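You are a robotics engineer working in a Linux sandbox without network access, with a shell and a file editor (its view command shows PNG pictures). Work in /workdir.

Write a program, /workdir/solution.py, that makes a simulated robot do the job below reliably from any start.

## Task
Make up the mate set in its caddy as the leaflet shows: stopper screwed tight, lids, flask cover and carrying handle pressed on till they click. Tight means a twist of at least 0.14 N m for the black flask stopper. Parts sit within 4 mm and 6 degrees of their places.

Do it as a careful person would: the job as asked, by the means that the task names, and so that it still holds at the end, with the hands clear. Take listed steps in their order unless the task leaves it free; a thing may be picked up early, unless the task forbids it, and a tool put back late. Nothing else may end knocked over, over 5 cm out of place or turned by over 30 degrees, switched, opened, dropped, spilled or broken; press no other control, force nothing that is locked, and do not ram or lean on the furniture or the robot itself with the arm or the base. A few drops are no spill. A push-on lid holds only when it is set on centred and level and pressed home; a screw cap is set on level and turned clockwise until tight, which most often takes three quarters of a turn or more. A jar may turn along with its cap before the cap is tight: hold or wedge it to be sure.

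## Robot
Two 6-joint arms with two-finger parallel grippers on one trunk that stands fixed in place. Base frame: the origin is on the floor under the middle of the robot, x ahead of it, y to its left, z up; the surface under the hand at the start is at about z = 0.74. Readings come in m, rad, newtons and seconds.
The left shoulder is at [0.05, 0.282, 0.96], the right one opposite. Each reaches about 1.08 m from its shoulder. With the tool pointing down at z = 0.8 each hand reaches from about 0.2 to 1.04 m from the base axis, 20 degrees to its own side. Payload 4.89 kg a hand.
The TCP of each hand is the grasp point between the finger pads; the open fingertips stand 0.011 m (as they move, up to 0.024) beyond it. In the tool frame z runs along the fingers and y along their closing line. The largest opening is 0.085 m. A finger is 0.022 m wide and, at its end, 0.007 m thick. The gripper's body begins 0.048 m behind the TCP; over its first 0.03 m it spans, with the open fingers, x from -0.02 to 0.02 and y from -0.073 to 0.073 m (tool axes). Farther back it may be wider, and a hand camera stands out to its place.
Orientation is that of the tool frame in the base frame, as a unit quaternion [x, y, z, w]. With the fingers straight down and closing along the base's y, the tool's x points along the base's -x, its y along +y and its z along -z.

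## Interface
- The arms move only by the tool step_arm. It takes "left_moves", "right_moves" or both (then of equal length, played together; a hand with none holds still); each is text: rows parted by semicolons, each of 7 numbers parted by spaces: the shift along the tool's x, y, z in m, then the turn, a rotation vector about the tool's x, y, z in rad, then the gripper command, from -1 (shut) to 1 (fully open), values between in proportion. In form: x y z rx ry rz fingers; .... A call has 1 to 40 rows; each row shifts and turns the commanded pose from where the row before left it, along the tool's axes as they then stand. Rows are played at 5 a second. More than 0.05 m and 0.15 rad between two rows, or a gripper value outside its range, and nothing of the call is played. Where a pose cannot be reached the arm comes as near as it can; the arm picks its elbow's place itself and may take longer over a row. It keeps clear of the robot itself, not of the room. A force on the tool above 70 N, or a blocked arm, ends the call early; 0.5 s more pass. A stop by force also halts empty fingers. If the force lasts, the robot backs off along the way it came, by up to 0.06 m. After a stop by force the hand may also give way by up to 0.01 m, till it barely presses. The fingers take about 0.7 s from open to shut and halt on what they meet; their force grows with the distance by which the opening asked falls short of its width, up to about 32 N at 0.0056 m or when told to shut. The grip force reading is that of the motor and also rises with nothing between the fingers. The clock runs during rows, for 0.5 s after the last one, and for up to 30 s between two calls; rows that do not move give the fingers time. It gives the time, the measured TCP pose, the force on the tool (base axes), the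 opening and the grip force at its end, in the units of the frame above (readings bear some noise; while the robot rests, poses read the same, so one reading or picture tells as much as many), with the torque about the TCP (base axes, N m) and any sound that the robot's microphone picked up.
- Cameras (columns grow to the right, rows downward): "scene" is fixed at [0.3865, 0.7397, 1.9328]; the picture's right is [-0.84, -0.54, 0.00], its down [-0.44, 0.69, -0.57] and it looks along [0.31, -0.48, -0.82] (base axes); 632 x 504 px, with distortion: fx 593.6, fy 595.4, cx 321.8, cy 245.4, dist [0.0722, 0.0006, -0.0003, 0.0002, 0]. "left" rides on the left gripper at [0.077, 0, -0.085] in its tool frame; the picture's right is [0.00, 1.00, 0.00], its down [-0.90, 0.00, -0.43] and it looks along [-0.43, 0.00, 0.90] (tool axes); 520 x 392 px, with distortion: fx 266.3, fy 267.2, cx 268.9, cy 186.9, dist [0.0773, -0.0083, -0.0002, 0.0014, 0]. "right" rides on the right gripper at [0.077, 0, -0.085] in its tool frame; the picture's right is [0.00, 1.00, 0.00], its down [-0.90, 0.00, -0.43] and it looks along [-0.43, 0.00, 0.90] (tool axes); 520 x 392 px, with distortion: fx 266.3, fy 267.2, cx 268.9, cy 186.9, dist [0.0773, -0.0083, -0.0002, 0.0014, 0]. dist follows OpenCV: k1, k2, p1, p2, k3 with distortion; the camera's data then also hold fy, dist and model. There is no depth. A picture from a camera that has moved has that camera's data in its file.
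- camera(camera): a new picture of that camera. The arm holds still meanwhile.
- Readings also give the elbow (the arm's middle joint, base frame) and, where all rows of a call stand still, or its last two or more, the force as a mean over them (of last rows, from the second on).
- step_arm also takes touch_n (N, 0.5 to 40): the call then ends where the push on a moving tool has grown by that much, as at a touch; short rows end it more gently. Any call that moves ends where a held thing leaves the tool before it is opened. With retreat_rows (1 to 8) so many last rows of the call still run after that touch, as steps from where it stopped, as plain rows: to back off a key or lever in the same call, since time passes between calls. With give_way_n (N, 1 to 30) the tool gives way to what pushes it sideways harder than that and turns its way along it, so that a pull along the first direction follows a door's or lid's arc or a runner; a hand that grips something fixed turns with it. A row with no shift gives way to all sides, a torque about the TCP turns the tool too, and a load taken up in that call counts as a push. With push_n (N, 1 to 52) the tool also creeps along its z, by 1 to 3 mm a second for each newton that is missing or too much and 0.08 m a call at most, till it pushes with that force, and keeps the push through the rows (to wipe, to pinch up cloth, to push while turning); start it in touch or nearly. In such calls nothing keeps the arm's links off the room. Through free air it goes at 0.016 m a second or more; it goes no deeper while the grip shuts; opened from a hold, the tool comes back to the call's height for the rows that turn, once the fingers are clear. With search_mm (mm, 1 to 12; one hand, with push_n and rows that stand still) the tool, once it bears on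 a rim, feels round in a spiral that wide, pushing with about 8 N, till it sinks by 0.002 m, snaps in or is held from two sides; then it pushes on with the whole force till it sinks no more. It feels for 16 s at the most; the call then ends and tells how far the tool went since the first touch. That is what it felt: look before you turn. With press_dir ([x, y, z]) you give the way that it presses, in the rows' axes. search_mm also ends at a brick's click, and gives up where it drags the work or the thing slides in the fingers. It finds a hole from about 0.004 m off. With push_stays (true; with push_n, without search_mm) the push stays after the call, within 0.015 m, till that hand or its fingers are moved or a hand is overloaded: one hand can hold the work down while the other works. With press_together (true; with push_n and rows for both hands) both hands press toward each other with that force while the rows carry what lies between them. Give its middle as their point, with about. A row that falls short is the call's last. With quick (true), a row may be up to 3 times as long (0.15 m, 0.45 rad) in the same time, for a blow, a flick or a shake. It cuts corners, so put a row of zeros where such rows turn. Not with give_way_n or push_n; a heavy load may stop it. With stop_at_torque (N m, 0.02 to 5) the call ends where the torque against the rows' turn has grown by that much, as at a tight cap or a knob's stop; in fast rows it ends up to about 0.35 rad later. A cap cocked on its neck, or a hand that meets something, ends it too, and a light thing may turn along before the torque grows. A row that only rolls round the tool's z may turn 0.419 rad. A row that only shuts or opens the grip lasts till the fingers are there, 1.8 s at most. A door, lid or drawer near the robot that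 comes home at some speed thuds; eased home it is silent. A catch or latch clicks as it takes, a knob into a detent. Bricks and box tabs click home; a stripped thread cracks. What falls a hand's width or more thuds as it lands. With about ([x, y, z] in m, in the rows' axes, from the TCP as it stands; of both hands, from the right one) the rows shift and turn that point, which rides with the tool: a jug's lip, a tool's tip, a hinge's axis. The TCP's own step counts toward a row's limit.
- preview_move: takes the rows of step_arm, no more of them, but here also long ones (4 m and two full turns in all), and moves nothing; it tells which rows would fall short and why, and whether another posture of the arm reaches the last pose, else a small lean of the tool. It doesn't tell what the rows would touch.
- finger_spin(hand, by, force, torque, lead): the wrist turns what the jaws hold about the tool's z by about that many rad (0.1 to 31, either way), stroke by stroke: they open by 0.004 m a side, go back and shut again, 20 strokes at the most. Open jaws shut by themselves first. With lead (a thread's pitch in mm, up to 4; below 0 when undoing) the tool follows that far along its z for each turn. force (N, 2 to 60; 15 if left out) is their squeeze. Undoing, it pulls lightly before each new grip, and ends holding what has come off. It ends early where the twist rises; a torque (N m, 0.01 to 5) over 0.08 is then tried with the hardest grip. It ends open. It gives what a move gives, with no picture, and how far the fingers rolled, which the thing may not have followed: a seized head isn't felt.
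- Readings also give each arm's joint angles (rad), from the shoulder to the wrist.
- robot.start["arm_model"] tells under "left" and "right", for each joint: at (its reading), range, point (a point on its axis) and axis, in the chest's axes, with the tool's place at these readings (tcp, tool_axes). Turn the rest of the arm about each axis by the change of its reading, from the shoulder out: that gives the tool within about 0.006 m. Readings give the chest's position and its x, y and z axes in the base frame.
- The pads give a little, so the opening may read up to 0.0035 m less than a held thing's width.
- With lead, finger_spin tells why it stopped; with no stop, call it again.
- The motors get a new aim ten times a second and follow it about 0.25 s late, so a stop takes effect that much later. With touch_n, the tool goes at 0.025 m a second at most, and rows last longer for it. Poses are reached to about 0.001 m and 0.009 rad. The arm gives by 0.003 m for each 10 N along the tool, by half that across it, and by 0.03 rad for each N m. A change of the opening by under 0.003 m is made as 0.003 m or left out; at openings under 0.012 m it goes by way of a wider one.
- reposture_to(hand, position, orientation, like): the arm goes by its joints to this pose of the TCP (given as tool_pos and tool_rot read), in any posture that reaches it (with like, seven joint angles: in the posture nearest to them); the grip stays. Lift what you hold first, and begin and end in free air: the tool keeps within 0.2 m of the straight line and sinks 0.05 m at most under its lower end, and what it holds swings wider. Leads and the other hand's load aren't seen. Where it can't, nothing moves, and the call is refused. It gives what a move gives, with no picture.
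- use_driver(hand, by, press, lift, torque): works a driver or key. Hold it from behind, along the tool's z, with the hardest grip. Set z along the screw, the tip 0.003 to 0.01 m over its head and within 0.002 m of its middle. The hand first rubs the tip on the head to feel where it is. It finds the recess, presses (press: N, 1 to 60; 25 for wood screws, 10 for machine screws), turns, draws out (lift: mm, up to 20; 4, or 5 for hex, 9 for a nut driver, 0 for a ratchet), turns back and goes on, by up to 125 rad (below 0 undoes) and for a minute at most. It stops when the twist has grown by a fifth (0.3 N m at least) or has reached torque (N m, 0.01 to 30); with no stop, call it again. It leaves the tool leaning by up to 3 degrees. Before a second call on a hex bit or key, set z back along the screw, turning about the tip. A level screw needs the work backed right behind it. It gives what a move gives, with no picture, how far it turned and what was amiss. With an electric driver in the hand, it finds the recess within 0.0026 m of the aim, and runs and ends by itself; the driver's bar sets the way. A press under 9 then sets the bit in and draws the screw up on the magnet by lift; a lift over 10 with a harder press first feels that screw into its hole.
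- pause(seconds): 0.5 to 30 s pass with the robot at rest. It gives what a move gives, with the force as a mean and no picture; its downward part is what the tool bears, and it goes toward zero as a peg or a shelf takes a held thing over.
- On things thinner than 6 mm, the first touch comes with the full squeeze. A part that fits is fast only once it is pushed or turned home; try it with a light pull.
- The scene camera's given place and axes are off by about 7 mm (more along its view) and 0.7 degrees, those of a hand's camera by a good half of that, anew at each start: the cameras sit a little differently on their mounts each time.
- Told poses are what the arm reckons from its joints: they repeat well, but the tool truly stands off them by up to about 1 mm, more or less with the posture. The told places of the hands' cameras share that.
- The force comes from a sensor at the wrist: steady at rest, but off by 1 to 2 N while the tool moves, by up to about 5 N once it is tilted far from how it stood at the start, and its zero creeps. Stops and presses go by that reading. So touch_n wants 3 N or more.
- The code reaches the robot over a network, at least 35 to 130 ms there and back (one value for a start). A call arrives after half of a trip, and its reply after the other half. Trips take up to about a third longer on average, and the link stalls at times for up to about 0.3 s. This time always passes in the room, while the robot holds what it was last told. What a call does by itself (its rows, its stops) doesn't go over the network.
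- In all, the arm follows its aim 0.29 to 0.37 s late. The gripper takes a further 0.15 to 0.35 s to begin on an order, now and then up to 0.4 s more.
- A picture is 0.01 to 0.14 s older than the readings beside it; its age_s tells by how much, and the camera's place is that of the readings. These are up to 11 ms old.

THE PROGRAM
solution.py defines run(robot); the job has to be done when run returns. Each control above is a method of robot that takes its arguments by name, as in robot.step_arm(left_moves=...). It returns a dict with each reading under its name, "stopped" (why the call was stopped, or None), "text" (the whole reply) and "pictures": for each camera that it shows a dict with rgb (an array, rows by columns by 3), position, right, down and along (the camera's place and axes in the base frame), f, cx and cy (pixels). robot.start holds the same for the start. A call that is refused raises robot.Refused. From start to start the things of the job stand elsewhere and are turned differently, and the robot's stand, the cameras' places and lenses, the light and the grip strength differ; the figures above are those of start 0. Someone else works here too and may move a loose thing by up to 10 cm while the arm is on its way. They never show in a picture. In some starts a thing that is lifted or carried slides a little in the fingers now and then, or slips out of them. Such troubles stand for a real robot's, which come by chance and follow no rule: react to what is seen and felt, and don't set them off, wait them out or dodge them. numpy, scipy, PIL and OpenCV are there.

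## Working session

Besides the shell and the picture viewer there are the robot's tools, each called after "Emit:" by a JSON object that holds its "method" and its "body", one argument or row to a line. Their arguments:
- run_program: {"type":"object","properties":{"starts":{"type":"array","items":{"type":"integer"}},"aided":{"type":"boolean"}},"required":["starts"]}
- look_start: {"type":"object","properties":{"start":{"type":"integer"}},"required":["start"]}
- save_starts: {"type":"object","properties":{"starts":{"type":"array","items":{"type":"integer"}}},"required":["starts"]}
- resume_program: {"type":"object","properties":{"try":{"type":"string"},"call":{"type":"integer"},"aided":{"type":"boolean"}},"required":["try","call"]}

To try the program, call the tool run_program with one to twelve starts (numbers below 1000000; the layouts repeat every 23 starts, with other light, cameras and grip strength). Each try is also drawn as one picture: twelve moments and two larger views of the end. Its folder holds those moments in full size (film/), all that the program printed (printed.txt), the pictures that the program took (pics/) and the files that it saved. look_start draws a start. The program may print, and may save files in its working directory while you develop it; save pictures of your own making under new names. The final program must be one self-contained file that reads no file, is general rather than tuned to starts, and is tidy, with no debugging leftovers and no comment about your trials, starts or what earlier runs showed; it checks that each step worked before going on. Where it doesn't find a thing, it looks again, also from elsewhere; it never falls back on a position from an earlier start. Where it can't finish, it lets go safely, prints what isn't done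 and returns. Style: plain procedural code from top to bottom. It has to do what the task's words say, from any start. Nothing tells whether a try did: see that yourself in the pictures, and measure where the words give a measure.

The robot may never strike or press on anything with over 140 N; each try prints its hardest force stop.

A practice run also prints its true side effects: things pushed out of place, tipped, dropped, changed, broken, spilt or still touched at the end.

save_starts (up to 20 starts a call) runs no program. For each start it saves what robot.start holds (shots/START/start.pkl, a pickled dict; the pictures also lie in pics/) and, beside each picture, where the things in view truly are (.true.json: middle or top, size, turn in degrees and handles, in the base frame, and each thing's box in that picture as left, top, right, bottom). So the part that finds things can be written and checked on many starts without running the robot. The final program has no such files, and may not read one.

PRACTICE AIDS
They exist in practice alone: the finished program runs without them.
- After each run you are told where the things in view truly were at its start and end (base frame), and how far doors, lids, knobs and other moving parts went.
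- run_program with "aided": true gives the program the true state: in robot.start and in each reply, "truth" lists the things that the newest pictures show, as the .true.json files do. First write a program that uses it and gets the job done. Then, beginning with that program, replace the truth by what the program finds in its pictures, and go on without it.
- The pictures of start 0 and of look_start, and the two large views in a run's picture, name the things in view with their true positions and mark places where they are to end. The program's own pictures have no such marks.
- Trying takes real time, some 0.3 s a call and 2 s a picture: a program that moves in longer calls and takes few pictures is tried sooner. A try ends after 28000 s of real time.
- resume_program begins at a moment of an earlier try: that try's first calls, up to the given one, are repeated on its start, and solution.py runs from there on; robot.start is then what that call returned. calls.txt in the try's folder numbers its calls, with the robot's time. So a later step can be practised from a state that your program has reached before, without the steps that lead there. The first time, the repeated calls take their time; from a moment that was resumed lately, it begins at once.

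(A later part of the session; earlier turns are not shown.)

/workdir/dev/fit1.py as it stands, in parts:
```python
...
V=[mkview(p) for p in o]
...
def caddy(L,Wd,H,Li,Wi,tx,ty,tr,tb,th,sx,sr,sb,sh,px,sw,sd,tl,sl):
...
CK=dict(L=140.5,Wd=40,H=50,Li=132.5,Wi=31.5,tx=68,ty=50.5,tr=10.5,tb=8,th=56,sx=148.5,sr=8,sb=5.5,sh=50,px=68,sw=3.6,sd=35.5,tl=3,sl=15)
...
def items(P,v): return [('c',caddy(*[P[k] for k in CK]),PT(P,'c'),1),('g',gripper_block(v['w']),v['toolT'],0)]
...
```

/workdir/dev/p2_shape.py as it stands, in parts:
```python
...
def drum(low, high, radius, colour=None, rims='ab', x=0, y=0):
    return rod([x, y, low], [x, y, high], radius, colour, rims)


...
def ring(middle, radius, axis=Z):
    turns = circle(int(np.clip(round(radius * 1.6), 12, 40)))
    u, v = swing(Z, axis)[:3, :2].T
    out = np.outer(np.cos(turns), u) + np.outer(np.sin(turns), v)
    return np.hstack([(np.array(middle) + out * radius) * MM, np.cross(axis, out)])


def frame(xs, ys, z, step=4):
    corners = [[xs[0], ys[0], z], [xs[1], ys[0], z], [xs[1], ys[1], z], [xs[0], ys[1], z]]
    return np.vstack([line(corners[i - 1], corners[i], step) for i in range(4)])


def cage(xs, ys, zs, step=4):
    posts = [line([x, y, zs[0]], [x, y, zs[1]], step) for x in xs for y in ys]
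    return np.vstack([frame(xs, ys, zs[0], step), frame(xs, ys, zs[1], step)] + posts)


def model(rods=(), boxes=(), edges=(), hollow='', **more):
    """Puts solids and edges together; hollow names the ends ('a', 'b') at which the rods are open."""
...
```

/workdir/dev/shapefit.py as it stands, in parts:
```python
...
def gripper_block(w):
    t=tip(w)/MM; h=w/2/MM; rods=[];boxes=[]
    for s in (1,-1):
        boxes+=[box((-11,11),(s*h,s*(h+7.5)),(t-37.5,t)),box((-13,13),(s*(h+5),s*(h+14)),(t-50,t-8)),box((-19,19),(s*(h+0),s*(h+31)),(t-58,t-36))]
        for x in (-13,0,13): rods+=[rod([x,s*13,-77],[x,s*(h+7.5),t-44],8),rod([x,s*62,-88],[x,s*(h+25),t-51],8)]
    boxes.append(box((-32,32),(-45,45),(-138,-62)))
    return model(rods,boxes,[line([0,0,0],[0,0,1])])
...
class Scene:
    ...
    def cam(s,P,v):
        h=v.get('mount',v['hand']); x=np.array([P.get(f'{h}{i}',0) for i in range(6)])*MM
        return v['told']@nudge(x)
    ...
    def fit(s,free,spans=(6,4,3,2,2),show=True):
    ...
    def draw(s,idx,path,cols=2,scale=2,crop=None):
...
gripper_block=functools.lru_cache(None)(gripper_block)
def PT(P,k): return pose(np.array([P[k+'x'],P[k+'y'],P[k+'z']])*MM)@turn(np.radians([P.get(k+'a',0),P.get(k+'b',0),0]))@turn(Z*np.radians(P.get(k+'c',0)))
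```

View /workdir/v/a.png

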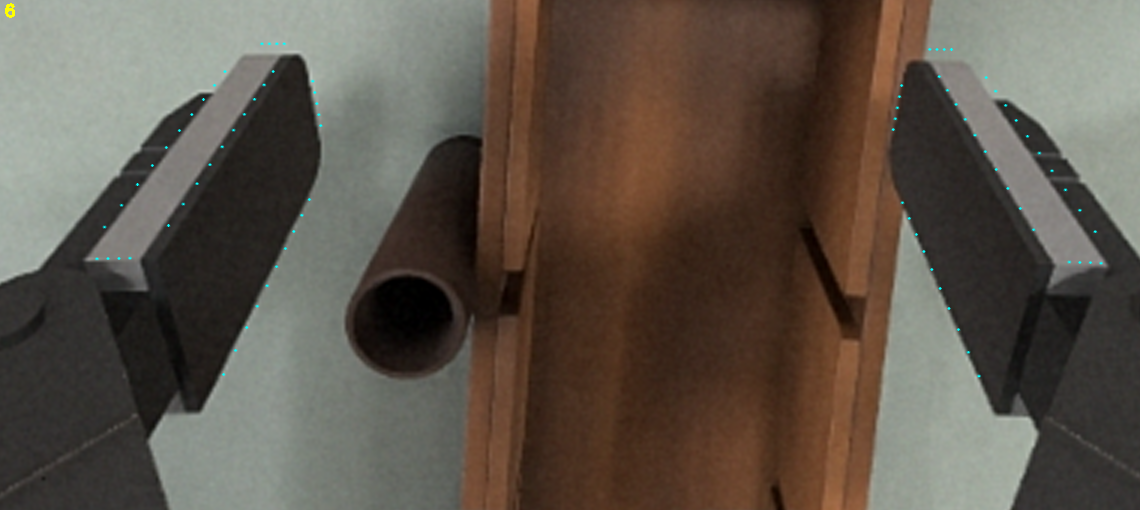

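```bash
cd /workdir/dev; cat > fit3.py <<'E'
from fit1 import *
P=pickle.load(open('/workdir/dev/fit1b.pkl','rb'))
P.update(left0=-.3,left1=1.06,left2=4.39,left3=-6.5,left4=-4.1,left5=-2.8)
s=Scene(V,P,items)
def bp(i,u,w,z):
    v=V[i]; C=s.cam(P,v); K=np.array([[v['f'],0,v['cx']],[0,v['fy'],v['cy']],[0,0,1]])
    x,y=cv2.undistortPoints(np.array([[[u,w]]],float),K,v['dist'])[0,0]; d=C[:3,:3]@[x,y,1]
    return np.round((C[:3,3]+d*(z-C[2,3])/d[2])*1000,1)
print(len(V))
print(bp(15,258,67,.751),bp(17,318,173,.751),bp(14,367,229,.751),bp(19,334,110,.751),bp(18,181,201,.751))
print(bp(13,378,66,.751),bp(11,163,272,.751),bp(12,265,331,.751),bp(11,176,273,.77))
print('ring',bp(15,444,145,.763),bp(16,123,180,.763))
E
python3 fit3.py
```

```text
20
[676.3 127.5 751. ] [676.8 376.8 751. ] [956.4 380.3 751. ] [955.  379.5 751. ] [958.6 127.3 751. ]
[ 671.8 -250.2  751. ] [ 983.8 -490.4  751. ] [ 991.  -249.6  751. ] [ 975.5 -465.1  770. ]
ring [725.9 252.6 763. ] [724.4 253.1 763. ]
```

```bash
cd /workdir/dev; cat > fit3.py <<'E'
from fit1 import *
P=pickle.load(open('/workdir/dev/fit1b.pkl','rb'))
P.update(left0=-.3,left1=1.06,left2=4.39,left3=-6.5,left4=-4.1,left5=-2.8)
M={}
def reg(name,**kw):
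    def deco(f):
        M[name]=(functools.lru_cache(100)(f),[name+'.'+k for k in kw]); P.update({name+'.'+k:v+0.013 for k,v in kw.items()})
    return deco
def at(k,x,y,z,a=0,b=0,c=0): P.update({k+'_x':x,k+'_y':y,k+'_z':z,k+'_a':a,k+'_b':b,k+'_c':c})
@reg('lb',L=140.2,W=125,rr=17.2,rb=13,rh=12,sr=9.5,sb=7.5,sh=35,rx=-90)
def _(L,W,rr,rb,rh,sr,sb,sh,rx):
    return model([drum(0,rh,rr,None,'ab',rx,0),drum(0,sh,sr,None,'ab',115,20),drum(0,sh,sr,None,'ab',115,80)],[box((-L,L),(-W,W),(-11,0))],[frame((-L,L),(-W,W),0),ring([rx,0,rh],rb),ring([115,20,sh],sb),ring([115,80,sh],sb)])
@reg('rb',L=160.2,W=120.2,sr=8,sh=30)
def _(L,W,sr,sh):
    return model([drum(0,sh,sr,None,'ab',148,-100),drum(0,sh,sr,None,'ab',-148,-100)],[box((-L,L),(-W,W),(-11,0))],[frame((-L,L),(-W,W),0)])
@reg('div',t=3.1,w=34.5,h=66.3)
def _(t,w,h): return model([],[box((-t,t),(-w,w),(0,h))],[cage((-t,t),(-w,w),(0,h))])
@reg('tin',r=28.5,h=62.3,n=26.5,b=24,H=76)
def _(r,h,n,b,H): return model([drum(0,h,r),drum(h,H,n,None,'b')],[],[ring([0,0,H],b)])
@reg('flask',r=28,h=128.3,n=25,b=16,H=142)
def _(r,h,n,b,H): return model([drum(0,h,r),drum(h,H,n,None,'b')],[],[ring([0,0,H],b)])
@reg('mate',r=28,h=68.3,n=29,b=24.5,H=80)
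def _(r,h,n,b,H): return model([drum(0,h,r,None,'a'),drum(h,H,n)],[],[ring([0,0,H],b)])
@reg('lid',r=29,H=37)
def _(r,H): return model([drum(0,H,r)])
@reg('cover',r=28.5,H=40)
def _(r,H): return model([drum(0,H,r)])
@reg('pour',p=22,h=8.3,r=25,h2=11,s=9,b=6,H=26)
def _(p,h,r,h2,s,b,H): return model([drum(0,h,p,None,'a'),drum(h,h2,r,None,'b'),drum(h2,H,s,None,'b')],[],[ring([0,0,H],b)])
@reg('stop',p=14,h=13,r=20,H=29)
def _(p,h,r,H): return model([drum(0,h,p,None,'a'),drum(h,H,r)])
@reg('straw',r=3.5,H=150.3)
def _(r,H): return model([drum(30,H,r,None,'b')])
@reg('brush',r=4.5,h=70,H=125)
def _(r,h,H): return model([drum(h,H,r,None,'')])
I=[('lb','LB',815,255,751),('rb','RB',830,-370,751),('div','D1',830,180,751),('div','D2',875,180,751),('div','D3',920,180,751),('tin','GT',892,-348,751),('flask','FL',854,270,751),('mate','MA',735,137,751),
 ('lid','GL',729,-314,751),('lid','RL',740,-390,751),('pour','P1',852,-252,751),('pour','P2',825,-390,751),('stop','ST',761,321,751),('straw','SW',930,275,751),('brush','BR',930,335,751)]
for m,k,x,y,z in I: at(k,x+(1.3 if y<0 else 0),y+(.5 if y<0 else 0),z+(1 if y<0 else 0))
def items3(P,v): return [(k,M[m][0](*[P[q] for q in M[m][1]]),PT(P,k+'_'),(y<0)==(v['hand']=='right')) for m,k,x,y,z in I]+[('g',gripper_block(v['w']),v['toolT'],0),('c',caddy(*[P[k] for k in CK]),PT(P,'c'),0)]
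if __name__=='__main__':
    s=Scene(V[14:],P,items3)
    s.fit(['left*'],(5,4,3))
    s.fit(['left*','flask.*','mate.*','stop.*','lb.*','div.*','straw.*','brush.*']+[k+'_'+a for k in ('FL','MA','ST','SW','BR') for a in 'xy'],(4,3,2,2))
    s.draw([0,1,2,5],'/workdir/v/a.png',2,2,[(90,60,420,330),(160,60,490,330),(50,60,380,330),(20,40,350,310)])
    s=Scene([V[i] for i in (0,2,5,11,12,13)],s.P,items3)
    s.fit(['tin.*','lid.*','pour.*','rb.*']+[k+'_'+a for k in ('GT','GL','RL','P1','P2','RB') for a in 'xy'],(4,3,2,2))
    s.draw([3,4,5],'/workdir/v/b.png',3,2,[(100,0,430,300),(0,80,330,380),(50,80,380,380)])
    pickle.dump(s.P,open('fit3.pkl','wb'))
E
time python3 fit3.py
```

```text
Traceback (most recent call last):
  File "/workdir/dev/fit3.py", line 42, in <module>
    s.fit(['left*'],(5,4,3))
    ~~~~~^^^^^^^^^^^^^^^^^^^
  File "/workdir/dev/shapefit.py", line 58, in fit
    uv,n,ok=s.samples(s.P,v)
            ~~~~~~~~~^^^^^^^
  File "/workdir/dev/shapefit.py", line 40, in samples
    C=s.cam(P,v); Ci=inverse(C); its=s.items(P,v); out=[]
                                     ~~~~~~~^^^^^
  File "/workdir/dev/fit3.py", line 39, in items3
    def items3(P,v): return [(k,M[m][0](*[P[q] for q in M[m][1]]),PT(P,k+'_'),(y<0)==(v['hand']=='right')) for m,k,x,y,z in I]+[('g',gripper_block(v['w']),v['toolT'],0),('c',caddy(*[P[k] for k in CK]),PT(P,'c'),0)]
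                                ~~~~~~~^^^^^^^^^^^^^^^^^^^^^^^^^^
  File "/workdir/dev/fit3.py", line 35, in _
    def _(r,h,H): return model([drum(h,H,r,None,'')])
                         ~~~~~^^^^^^^^^^^^^^^^^^^^^^^
  File "<string>", line 62, in model
ValueError: need at least one array to concatenate

real	0m0.530s
user	0m0.593s
sys	0m0.091s
```

View /workdir/v/a.png

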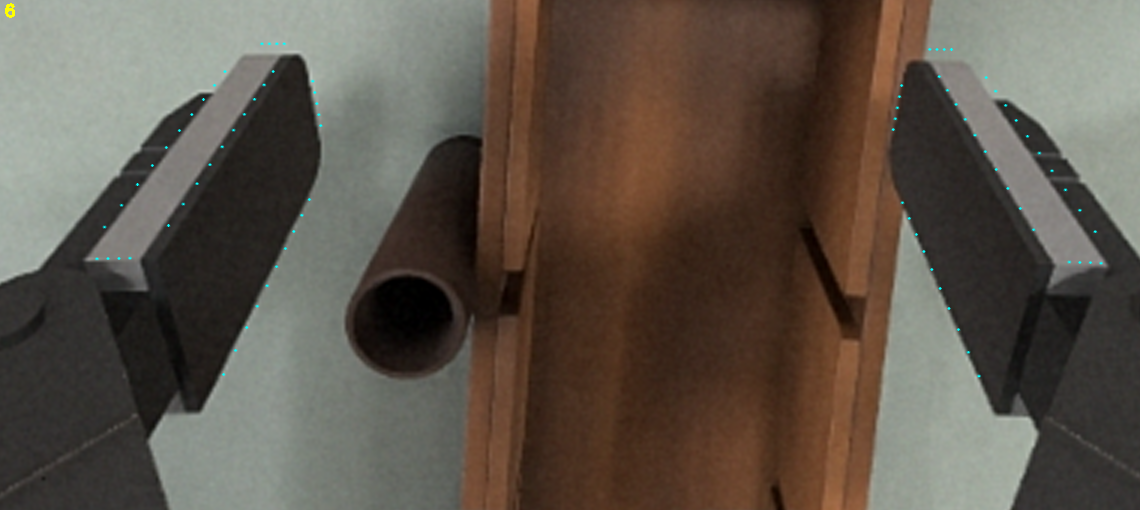

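View /workdir/v/b.png

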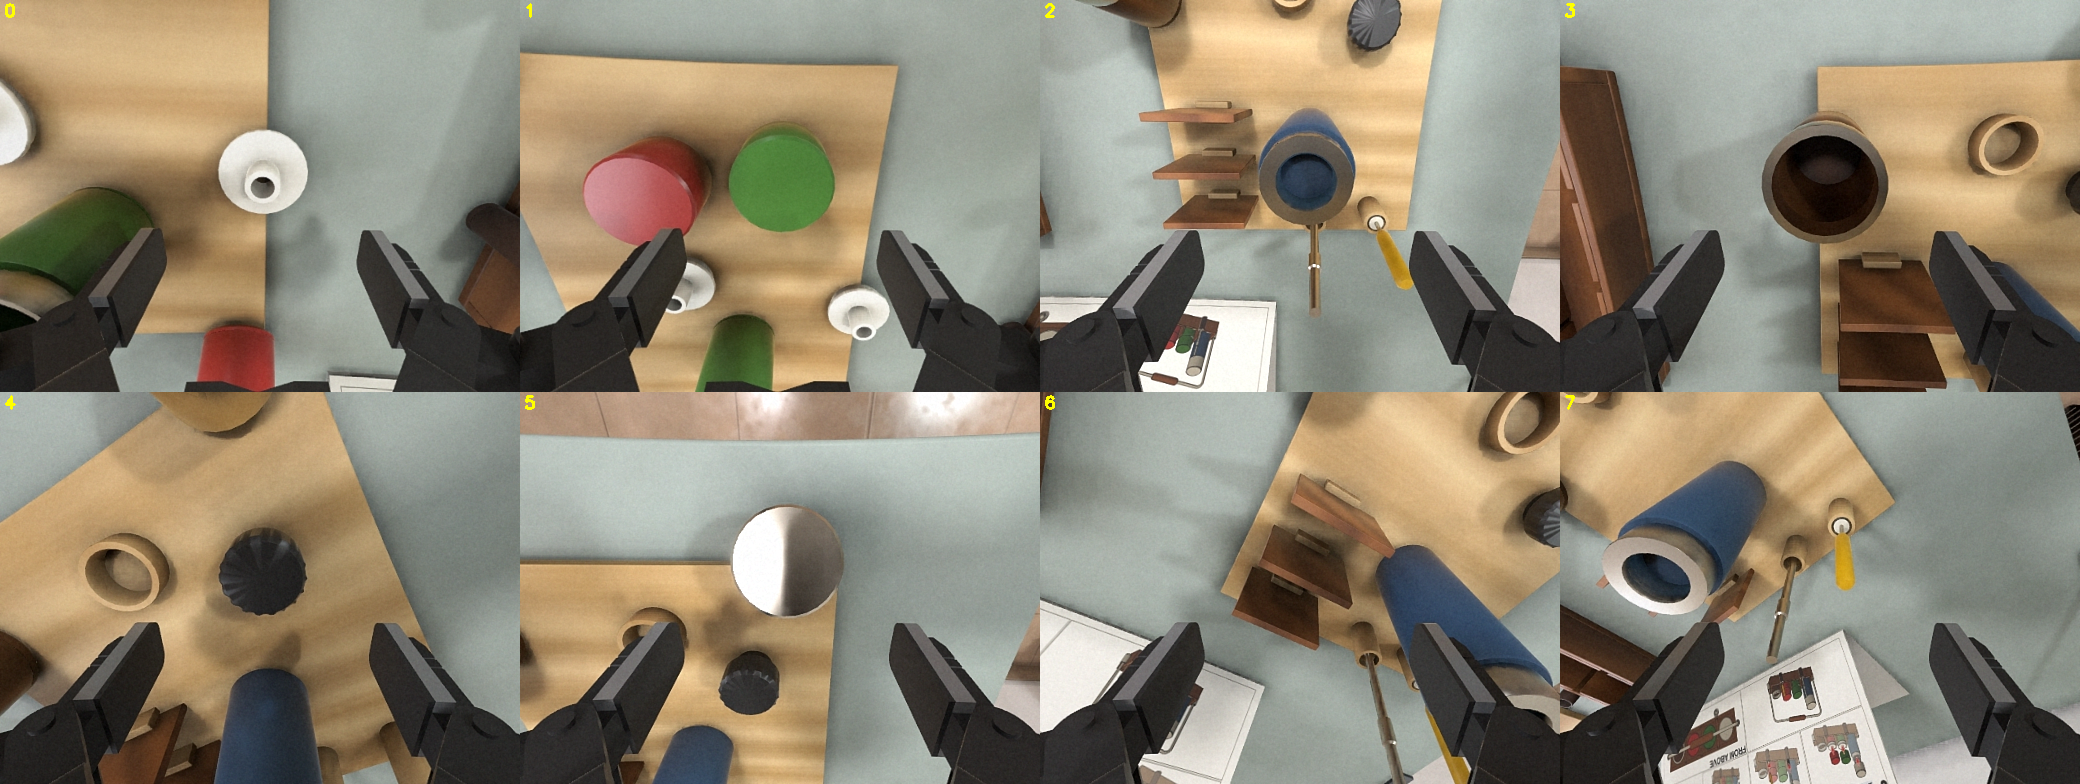

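```bash
cd /workdir/dev; sed -i "s/model(\[drum(h,H,r,None,'')\])/model([drum(h,H,r,None,'b')])/" fit3.py; time python3 fit3.py
```

```text
n 3087 in1px 0.41 med 1.12 left0=2.18 left1=1.77 left2=7.44 left3=-9.33(0.4) left4=-3.20(0.3) left5=-3.18(0.2)
n 2996 in1px 0.70 med 0.42 left0=3.81 left1=4.11 left2=8.59 left3=-4.90(0.5) left4=-9.43(0.3) left5=0.04 lb.L=140.05 lb.W=124.93 lb.rr=17.45 lb.rb=14.02 lb.rh=14.56 lb.sr=11.53 lb.sb=7.94 lb.sh=39.30(0.2) lb.rx=-86.52 div.t=2.99 div.w=34.30 div.h=66.57 flask.r=27.56 flask.h=127.92(0.2) flask.n=24.19 flask.b=15.67 flask.H=142.94 mate.r=27.64 mate.h=65.94(0.6) mate.n=28.14 mate.b=23.74 mate.H=81.24(0.3) stop.p=11.83 stop.h=14.03(0.2) stop.r=19.93 stop.H=28.17 straw.r=3.34 straw.H=151.77(0.2) brush.r=5.76 brush.h=70.01(2.2) brush.H=123.81(0.3) FL_x=854.47 FL_y=269.57 MA_x=734.82 MA_y=136.92 ST_x=760.62 ST_y=321.01 SW_x=929.88 SW_y=275.40 BR_x=930.03 BR_y=334.71
n 1501 in1px 0.88 med 0.20 rb.L=159.52 rb.W=119.60 rb.sr=8.59 rb.sh=28.33(0.3) tin.r=27.62 tin.h=64.57 tin.n=24.92 tin.b=22.73 tin.H=76.27(0.3) lid.r=28.50 lid.H=35.16(0.3) pour.p=20.39 pour.h=8.31(2.2) pour.r=24.36 pour.h2=10.36 pour.s=8.79 pour.b=5.74 pour.H=26.63 RB_x=830.81 RB_y=-369.99 GT_x=892.69 GT_y=-348.14 GL_x=730.08 GL_y=-314.22 RL_x=741.33 RL_y=-390.51 P1_x=852.70 P1_y=-252.11 P2_x=825.69 P2_y=-389.99
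real	0m7.703s
user	0m8.611s
sys	0m0.096s
```

View /workdir/v/a.png

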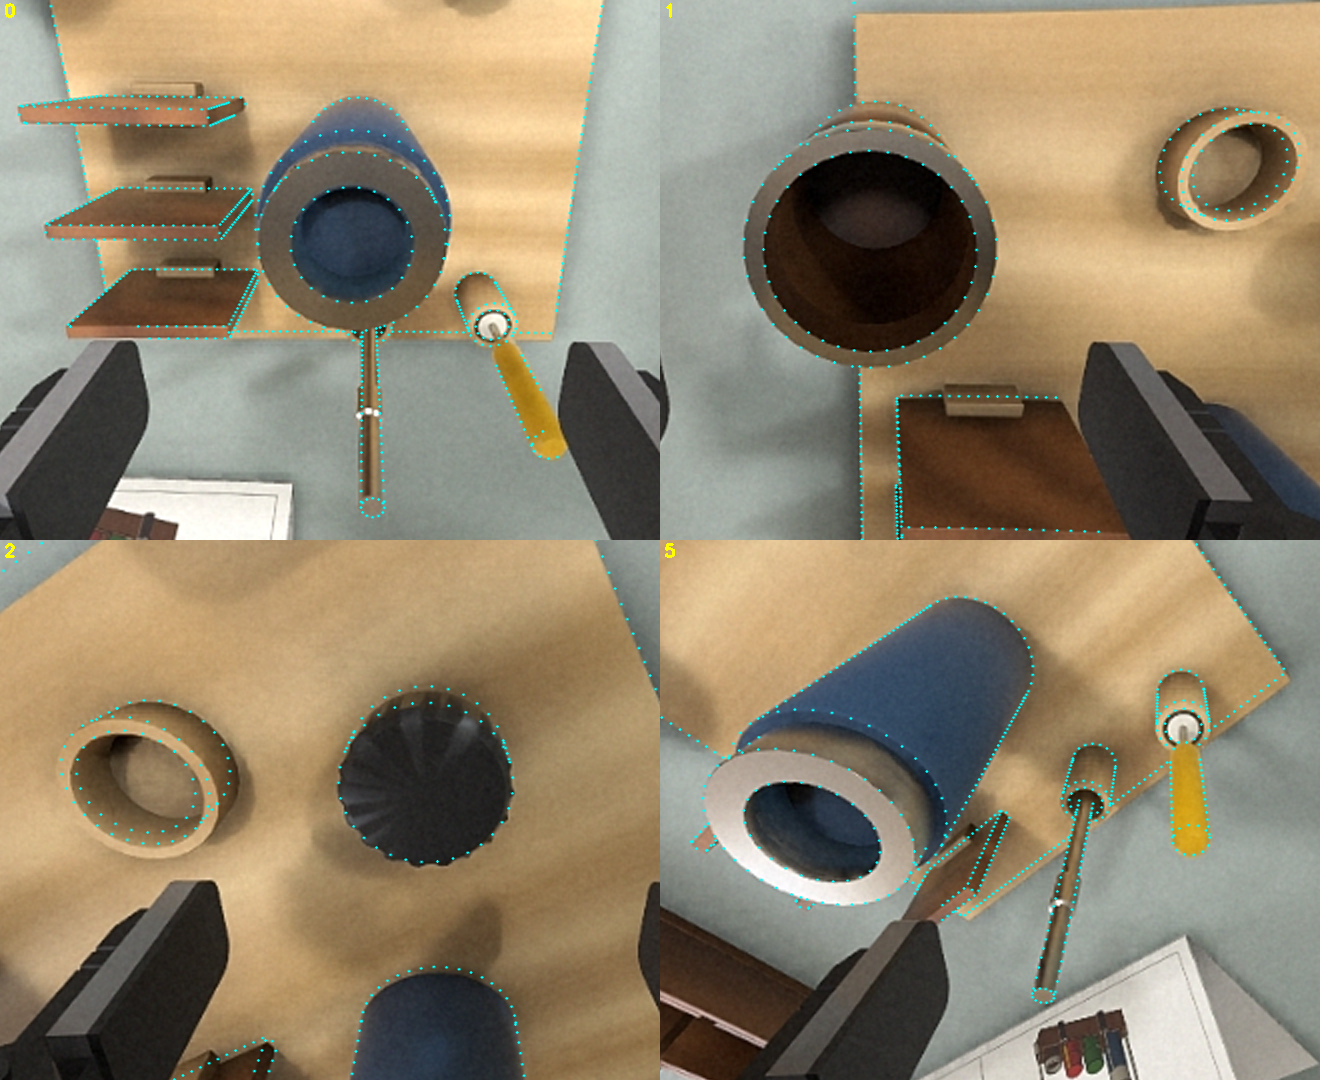

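```bash
cd /workdir; ls -la . dev runs; cat dev/p1_geom.py dev/p2_shape.py
```

```text
.:
total 44
drwxr-xr-x  8 agent agent 4096 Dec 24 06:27 .
drwxr-xr-x 22 root  root  4096 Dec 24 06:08 ..
drwxr-xr-x  2 agent agent 4096 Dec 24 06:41 dev
drwxr-xr-x  2 agent agent 4096 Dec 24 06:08 pics
drwxr-xr-x 10 agent agent 4096 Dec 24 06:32 runs
drwxr-xr-x 25 agent agent 4096 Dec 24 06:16 shots
-rw-r--r--  1 agent agent 4044 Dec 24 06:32 solution.py
drwxr-xr-x  3 agent agent 4096 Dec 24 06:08 start0
-rw-r--r--  1 agent agent  697 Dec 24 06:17 tr.py
drwxr-xr-x  2 agent agent 4096 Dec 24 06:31 v

dev:
total 68
drwxr-xr-x 2 agent agent 4096 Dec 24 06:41 .
drwxr-xr-x 8 agent agent 4096 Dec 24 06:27 ..
-rw-r--r-- 1 agent agent 2803 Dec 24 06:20 base.py
-rw-r--r-- 1 agent agent 2104 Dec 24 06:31 calib0.py
-rw-r--r-- 1 agent agent  678 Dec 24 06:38 fit1.pkl
-rw-r--r-- 1 agent agent 1595 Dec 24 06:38 fit1.py
-rw-r--r-- 1 agent agent  894 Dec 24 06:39 fit1b.pkl
-rw-r--r-- 1 agent agent  560 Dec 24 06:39 fit1b.py
-rw-r--r-- 1 agent agent 2174 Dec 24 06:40 fit2.py
-rw-r--r-- 1 agent agent 3593 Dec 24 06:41 fit3.pkl
-rw-r--r-- 1 agent agent 3376 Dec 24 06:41 fit3.py
-rw-r--r-- 1 agent agent  659 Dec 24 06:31 mos.py
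-rw-r--r-- 1 agent agent 1856 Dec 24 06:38 p1_geom.py
-rw-r--r-- 1 agent agent 6348 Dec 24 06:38 p2_shape.py
-rw-r--r-- 1 agent agent 5578 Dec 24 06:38 shapefit.py

runs:
total 40
drwxr-xr-x 10 agent agent 4096 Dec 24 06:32 .
drwxr-xr-x  8 agent agent 4096 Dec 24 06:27 ..
drwxr-xr-x  4 agent agent 4096 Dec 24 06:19 003_start0
drwxr-xr-x  4 agent agent 4096 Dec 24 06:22 004_start4
drwxr-xr-x  4 agent agent 4096 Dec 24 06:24 005_start4
drwxr-xr-x  4 agent agent 4096 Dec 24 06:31 006_start16
drwxr-xr-x  4 agent agent 4096 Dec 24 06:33 007_start12
drwxr-xr-x  4 agent agent 4096 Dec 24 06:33 007_start15
drwxr-xr-x  4 agent agent 4096 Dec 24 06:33 007_start16
drwxr-xr-x  4 agent agent 4096 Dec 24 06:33 007_start18
"""Makes up the mate set in its caddy, in the order of the leaflet.

Every thing is a model of cylinders and boxes. The models are fitted to the edges in the hand cameras' pictures, and
the same models keep the arms clear of the room. Each step is looked at afterwards and done again if it did not hold.
"""
import cv2
import numpy as np
from scipy.spatial.transform import Rotation

MM = 0.001
X, Y, Z = np.eye(3)


class Trouble(Exception):
    """A step did not go as planned."""


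# ---------------------------------------------------------------- poses (4 x 4 matrices)

def unit(v):
    return np.asarray(v, float) / np.linalg.norm(v)


def pose(at=(0, 0, 0), axes=None):
    T = np.eye(4)
    T[:3, 3] = at
    if axes is not None:
        T[:3, :3] = axes
    return T


def turn(vector):
    return pose(axes=cv2.Rodrigues(np.asarray(vector, float))[0])


def inverse(T):
    return pose(-T[:3, :3].T @ T[:3, 3], T[:3, :3].T)


def apply(T, points):
    return np.asarray(points) @ T[:3, :3].T + T[:3, 3]


def nudge(six):
    return pose(six[:3]) @ turn(six[3:])


def difference(A, B):
    """The shift and turn, in the axes of A, that lead from A to B."""
    D = inverse(A) @ B
    return np.r_[D[:3, 3], Rotation.from_matrix(D[:3, :3]).as_rotvec()]


def angle(a, b):
    return np.arccos(np.clip(np.dot(a, b), -1, 1))


def swing(a, b):
    """The shortest turn that takes direction a to direction b."""
    across = np.cross(a, b)
    if np.linalg.norm(across) < 1e-9:
        across = np.cross(a, X if abs(a[0]) < 0.9 else Y)
    return turn(unit(across) * angle(a, b))


def heading(T):
    return np.arctan2(T[1, 0], T[0, 0])


def flat(x, y, z, yaw):
    return pose([x, y, z]) @ turn(Z * yaw)


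def compass(yaw):
    return np.array([np.cos(yaw), np.sin(yaw), 0.0])


def circle(count):
    return np.arange(count) * 2 * np.pi / count


# ---------------------------------------------------------------- models of the things (given in mm)

def rod(a, b, radius, colour=None, rims=''):
    """A cylinder from a to b; rims names the ends ('a', 'b') whose rim shows as an edge."""
    return dict(a=np.array(a) * MM, b=np.array(b) * MM, radius=radius * MM, colour=colour, rims=rims)


def drum(low, high, radius, colour=None, rims='ab', x=0, y=0):
    return rod([x, y, low], [x, y, high], radius, colour, rims)


def box(xs, ys, zs, colour=None):
    low, high = np.sort(np.array([xs, ys, zs]) * MM, axis=1).T
    return dict(middle=(low + high) / 2, half=(high - low) / 2, colour=colour)


def spread(a, b, step):
    count = max(1, int(round(np.linalg.norm(b - a) / step)))
    return a + np.outer((np.arange(count) + 0.5) / count, b - a)


def line(a, b, step=4):
    points = spread(np.array(a) * MM, np.array(b) * MM, step * MM)
    return np.hstack([points, np.tile(unit(np.subtract(b, a)), (len(points), 1))])


def ring(middle, radius, axis=Z):
    turns = circle(int(np.clip(round(radius * 1.6), 12, 40)))
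    u, v = swing(Z, axis)[:3, :2].T
    out = np.outer(np.cos(turns), u) + np.outer(np.sin(turns), v)
    return np.hstack([(np.array(middle) + out * radius) * MM, np.cross(axis, out)])


def frame(xs, ys, z, step=4):
    corners = [[xs[0], ys[0], z], [xs[1], ys[0], z], [xs[1], ys[1], z], [xs[0], ys[1], z]]
    return np.vstack([line(corners[i - 1], corners[i], step) for i in range(4)])


def cage(xs, ys, zs, step=4):
    posts = [line([x, y, zs[0]], [x, y, zs[1]], step) for x in xs for y in ys]
    return np.vstack([frame(xs, ys, zs[0], step), frame(xs, ys, zs[1], step)] + posts)


def model(rods=(), boxes=(), edges=(), hollow='', **more):
    """Puts solids and edges together; hollow names the ends ('a', 'b') at which the rods are open."""
    edges, skin, colours = list(edges), [], []
    for r in rods:
        axis, size = unit(r['b'] - r['a']), r['radius'] / MM
        edges += [ring(r[end] / MM, size, axis) for end in r['rims']]
        points = [ring(c / MM, size, axis)[::3, :3] for c in spread(r['a'], r['b'], 9 * MM)]
        points += [ring(r[end] / MM, size * 0.7, axis)[::3, :3] for end in r['rims'] if end not in hollow]
        skin += points
        colours += [r['colour']] * sum(map(len, points))
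    for b in boxes:
        ticks = [spread(-h * np.ones(1), h * np.ones(1), max(12 * MM, h / 6))[:, 0] for h in b['half']]
        for k in range(3):
            face = [[-b['half'][k], b['half'][k]] if i == k else ticks[i] for i in range(3)]
            skin.append(b['middle'] + np.stack(np.meshgrid(*face), -1).reshape(-1, 3))
            colours += [b['colour']] * len(skin[-1])
    m = dict(edges=np.vstack(edges), skin=np.vstack(skin), colours=np.array(colours, object), **more)
    m['start'] = np.array([r['a'] for r in rods]).reshape(-1, 3)
    m['axis'] = np.array([unit(r['b'] - r['a']) for r in rods]).reshape(-1, 3)
    m['length'] = np.array([np.linalg.norm(r['b'] - r['a']) for r in rods])
    m['radius'] = np.array([r['radius'] for r in rods])
    m['middles'] = np.array([b['middle'] for b in boxes]).reshape(-1, 3)
    m['halves'] = np.array([b['half'] for b in boxes]).reshape(-1, 3)
    sides = [(k, c) for k, r in enumerate(rods) for c in spread(r['a'], r['b'], 4 * MM)]
    m['side_of'] = np.array([k for k, _ in sides], int)
    m['side_at'] = np.array([c for _, c in sides]).reshape(-1, 3)
    m['hull'] = np.vstack([m['edges'][:, :3], m['skin']])
    m['centre'] = (m['hull'].min(0) + m['hull'].max(0)) / 2
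    m['reach'] = np.linalg.norm(m['hull'] - m['centre'], axis=1).max()
    return m


def distance(m, points):
    """Signed distance of points, given in the model's axes, from its solids."""
    best = np.full(len(points), np.inf)
    if len(m['radius']):
        d = points[:, None] - m['start']
        along = (d * m['axis']).sum(2)
        out = np.sqrt(np.maximum((d * d).sum(2) - along ** 2, 0)) - m['radius']
        over = np.abs(along - m['length'] / 2) - m['length'] / 2
        best = (np.hypot(np.maximum(out, 0), np.maximum(over, 0)) + np.minimum(np.maximum(out, over), 0)).min(1)
    if len(m['halves']):
        d = np.abs(points[:, None] - m['middles']) - m['halves']
        best = np.minimum(best, (np.linalg.norm(np.maximum(d, 0), axis=2) + np.minimum(d.max(2), 0)).min(1))
    return best


def hidden(m, points, eye, grow):
    """Which points the model's solids, grown by that much, hide from the eye (all in the model's axes)."""
    rays = eye - points
    found = np.zeros(len(points), bool)
    if len(m['radius']):
        d = points[:, None] - m['start']
        along, rate = (d * m['axis']).sum(2), rays @ m['axis'].T + 1e-12
        a = (rays * rays).sum(1)[:, None] - rate ** 2 + 1e-12
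        b = (d * rays[:, None]).sum(2) - along * rate
        root = b * b - a * ((d * d).sum(2) - along ** 2 - (m['radius'] + grow) ** 2)
        half = np.sqrt(np.maximum(root, 0))
        low, high = (-grow - along) / rate, (m['length'] + grow - along) / rate
        enter = np.maximum(np.maximum((-b - half) / a, np.minimum(low, high)), 0)
        leave = np.minimum(np.minimum((-b + half) / a, np.maximum(low, high)), 1)
        found |= ((root > 0) & (enter < leave)).any(1)
    if len(m['halves']):
        d, rate = m['middles'] - points[:, None], rays[:, None] + 1e-12
        low, high = (d - m['halves'] - grow) / rate, (d + m['halves'] + grow) / rate
        found |= (np.maximum(np.minimum(low, high).max(2), 0) < np.minimum(np.maximum(low, high).min(2), 1)).any(1)
    return found


def outline(m, eye):
    """Points and directions of all edges of a model as seen from the eye, the sides of its rods included."""
    k = m['side_of']
    axis, radius = m['axis'][k], m['radius'][k][:, None]
    to_eye = eye - m['side_at']
    to_eye -= axis * (to_eye * axis).sum(1, keepdims=True)
    far = np.maximum(np.linalg.norm(to_eye, axis=1, keepdims=True), 1e-9)
    cosine = np.minimum(radius / far, 1)
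    middle = m['side_at'] + to_eye / far * radius * cosine
    across = np.cross(axis, to_eye / far) * radius * np.sqrt(1 - cosine ** 2)
    points = np.vstack([m['edges'][:, :3], middle + across, middle - across])
    real = np.r_[np.ones(len(m['edges']), bool), cosine[:, 0] < 0.95, cosine[:, 0] < 0.95]
    return points, np.vstack([m['edges'][:, 3:], axis, axis]), real
```

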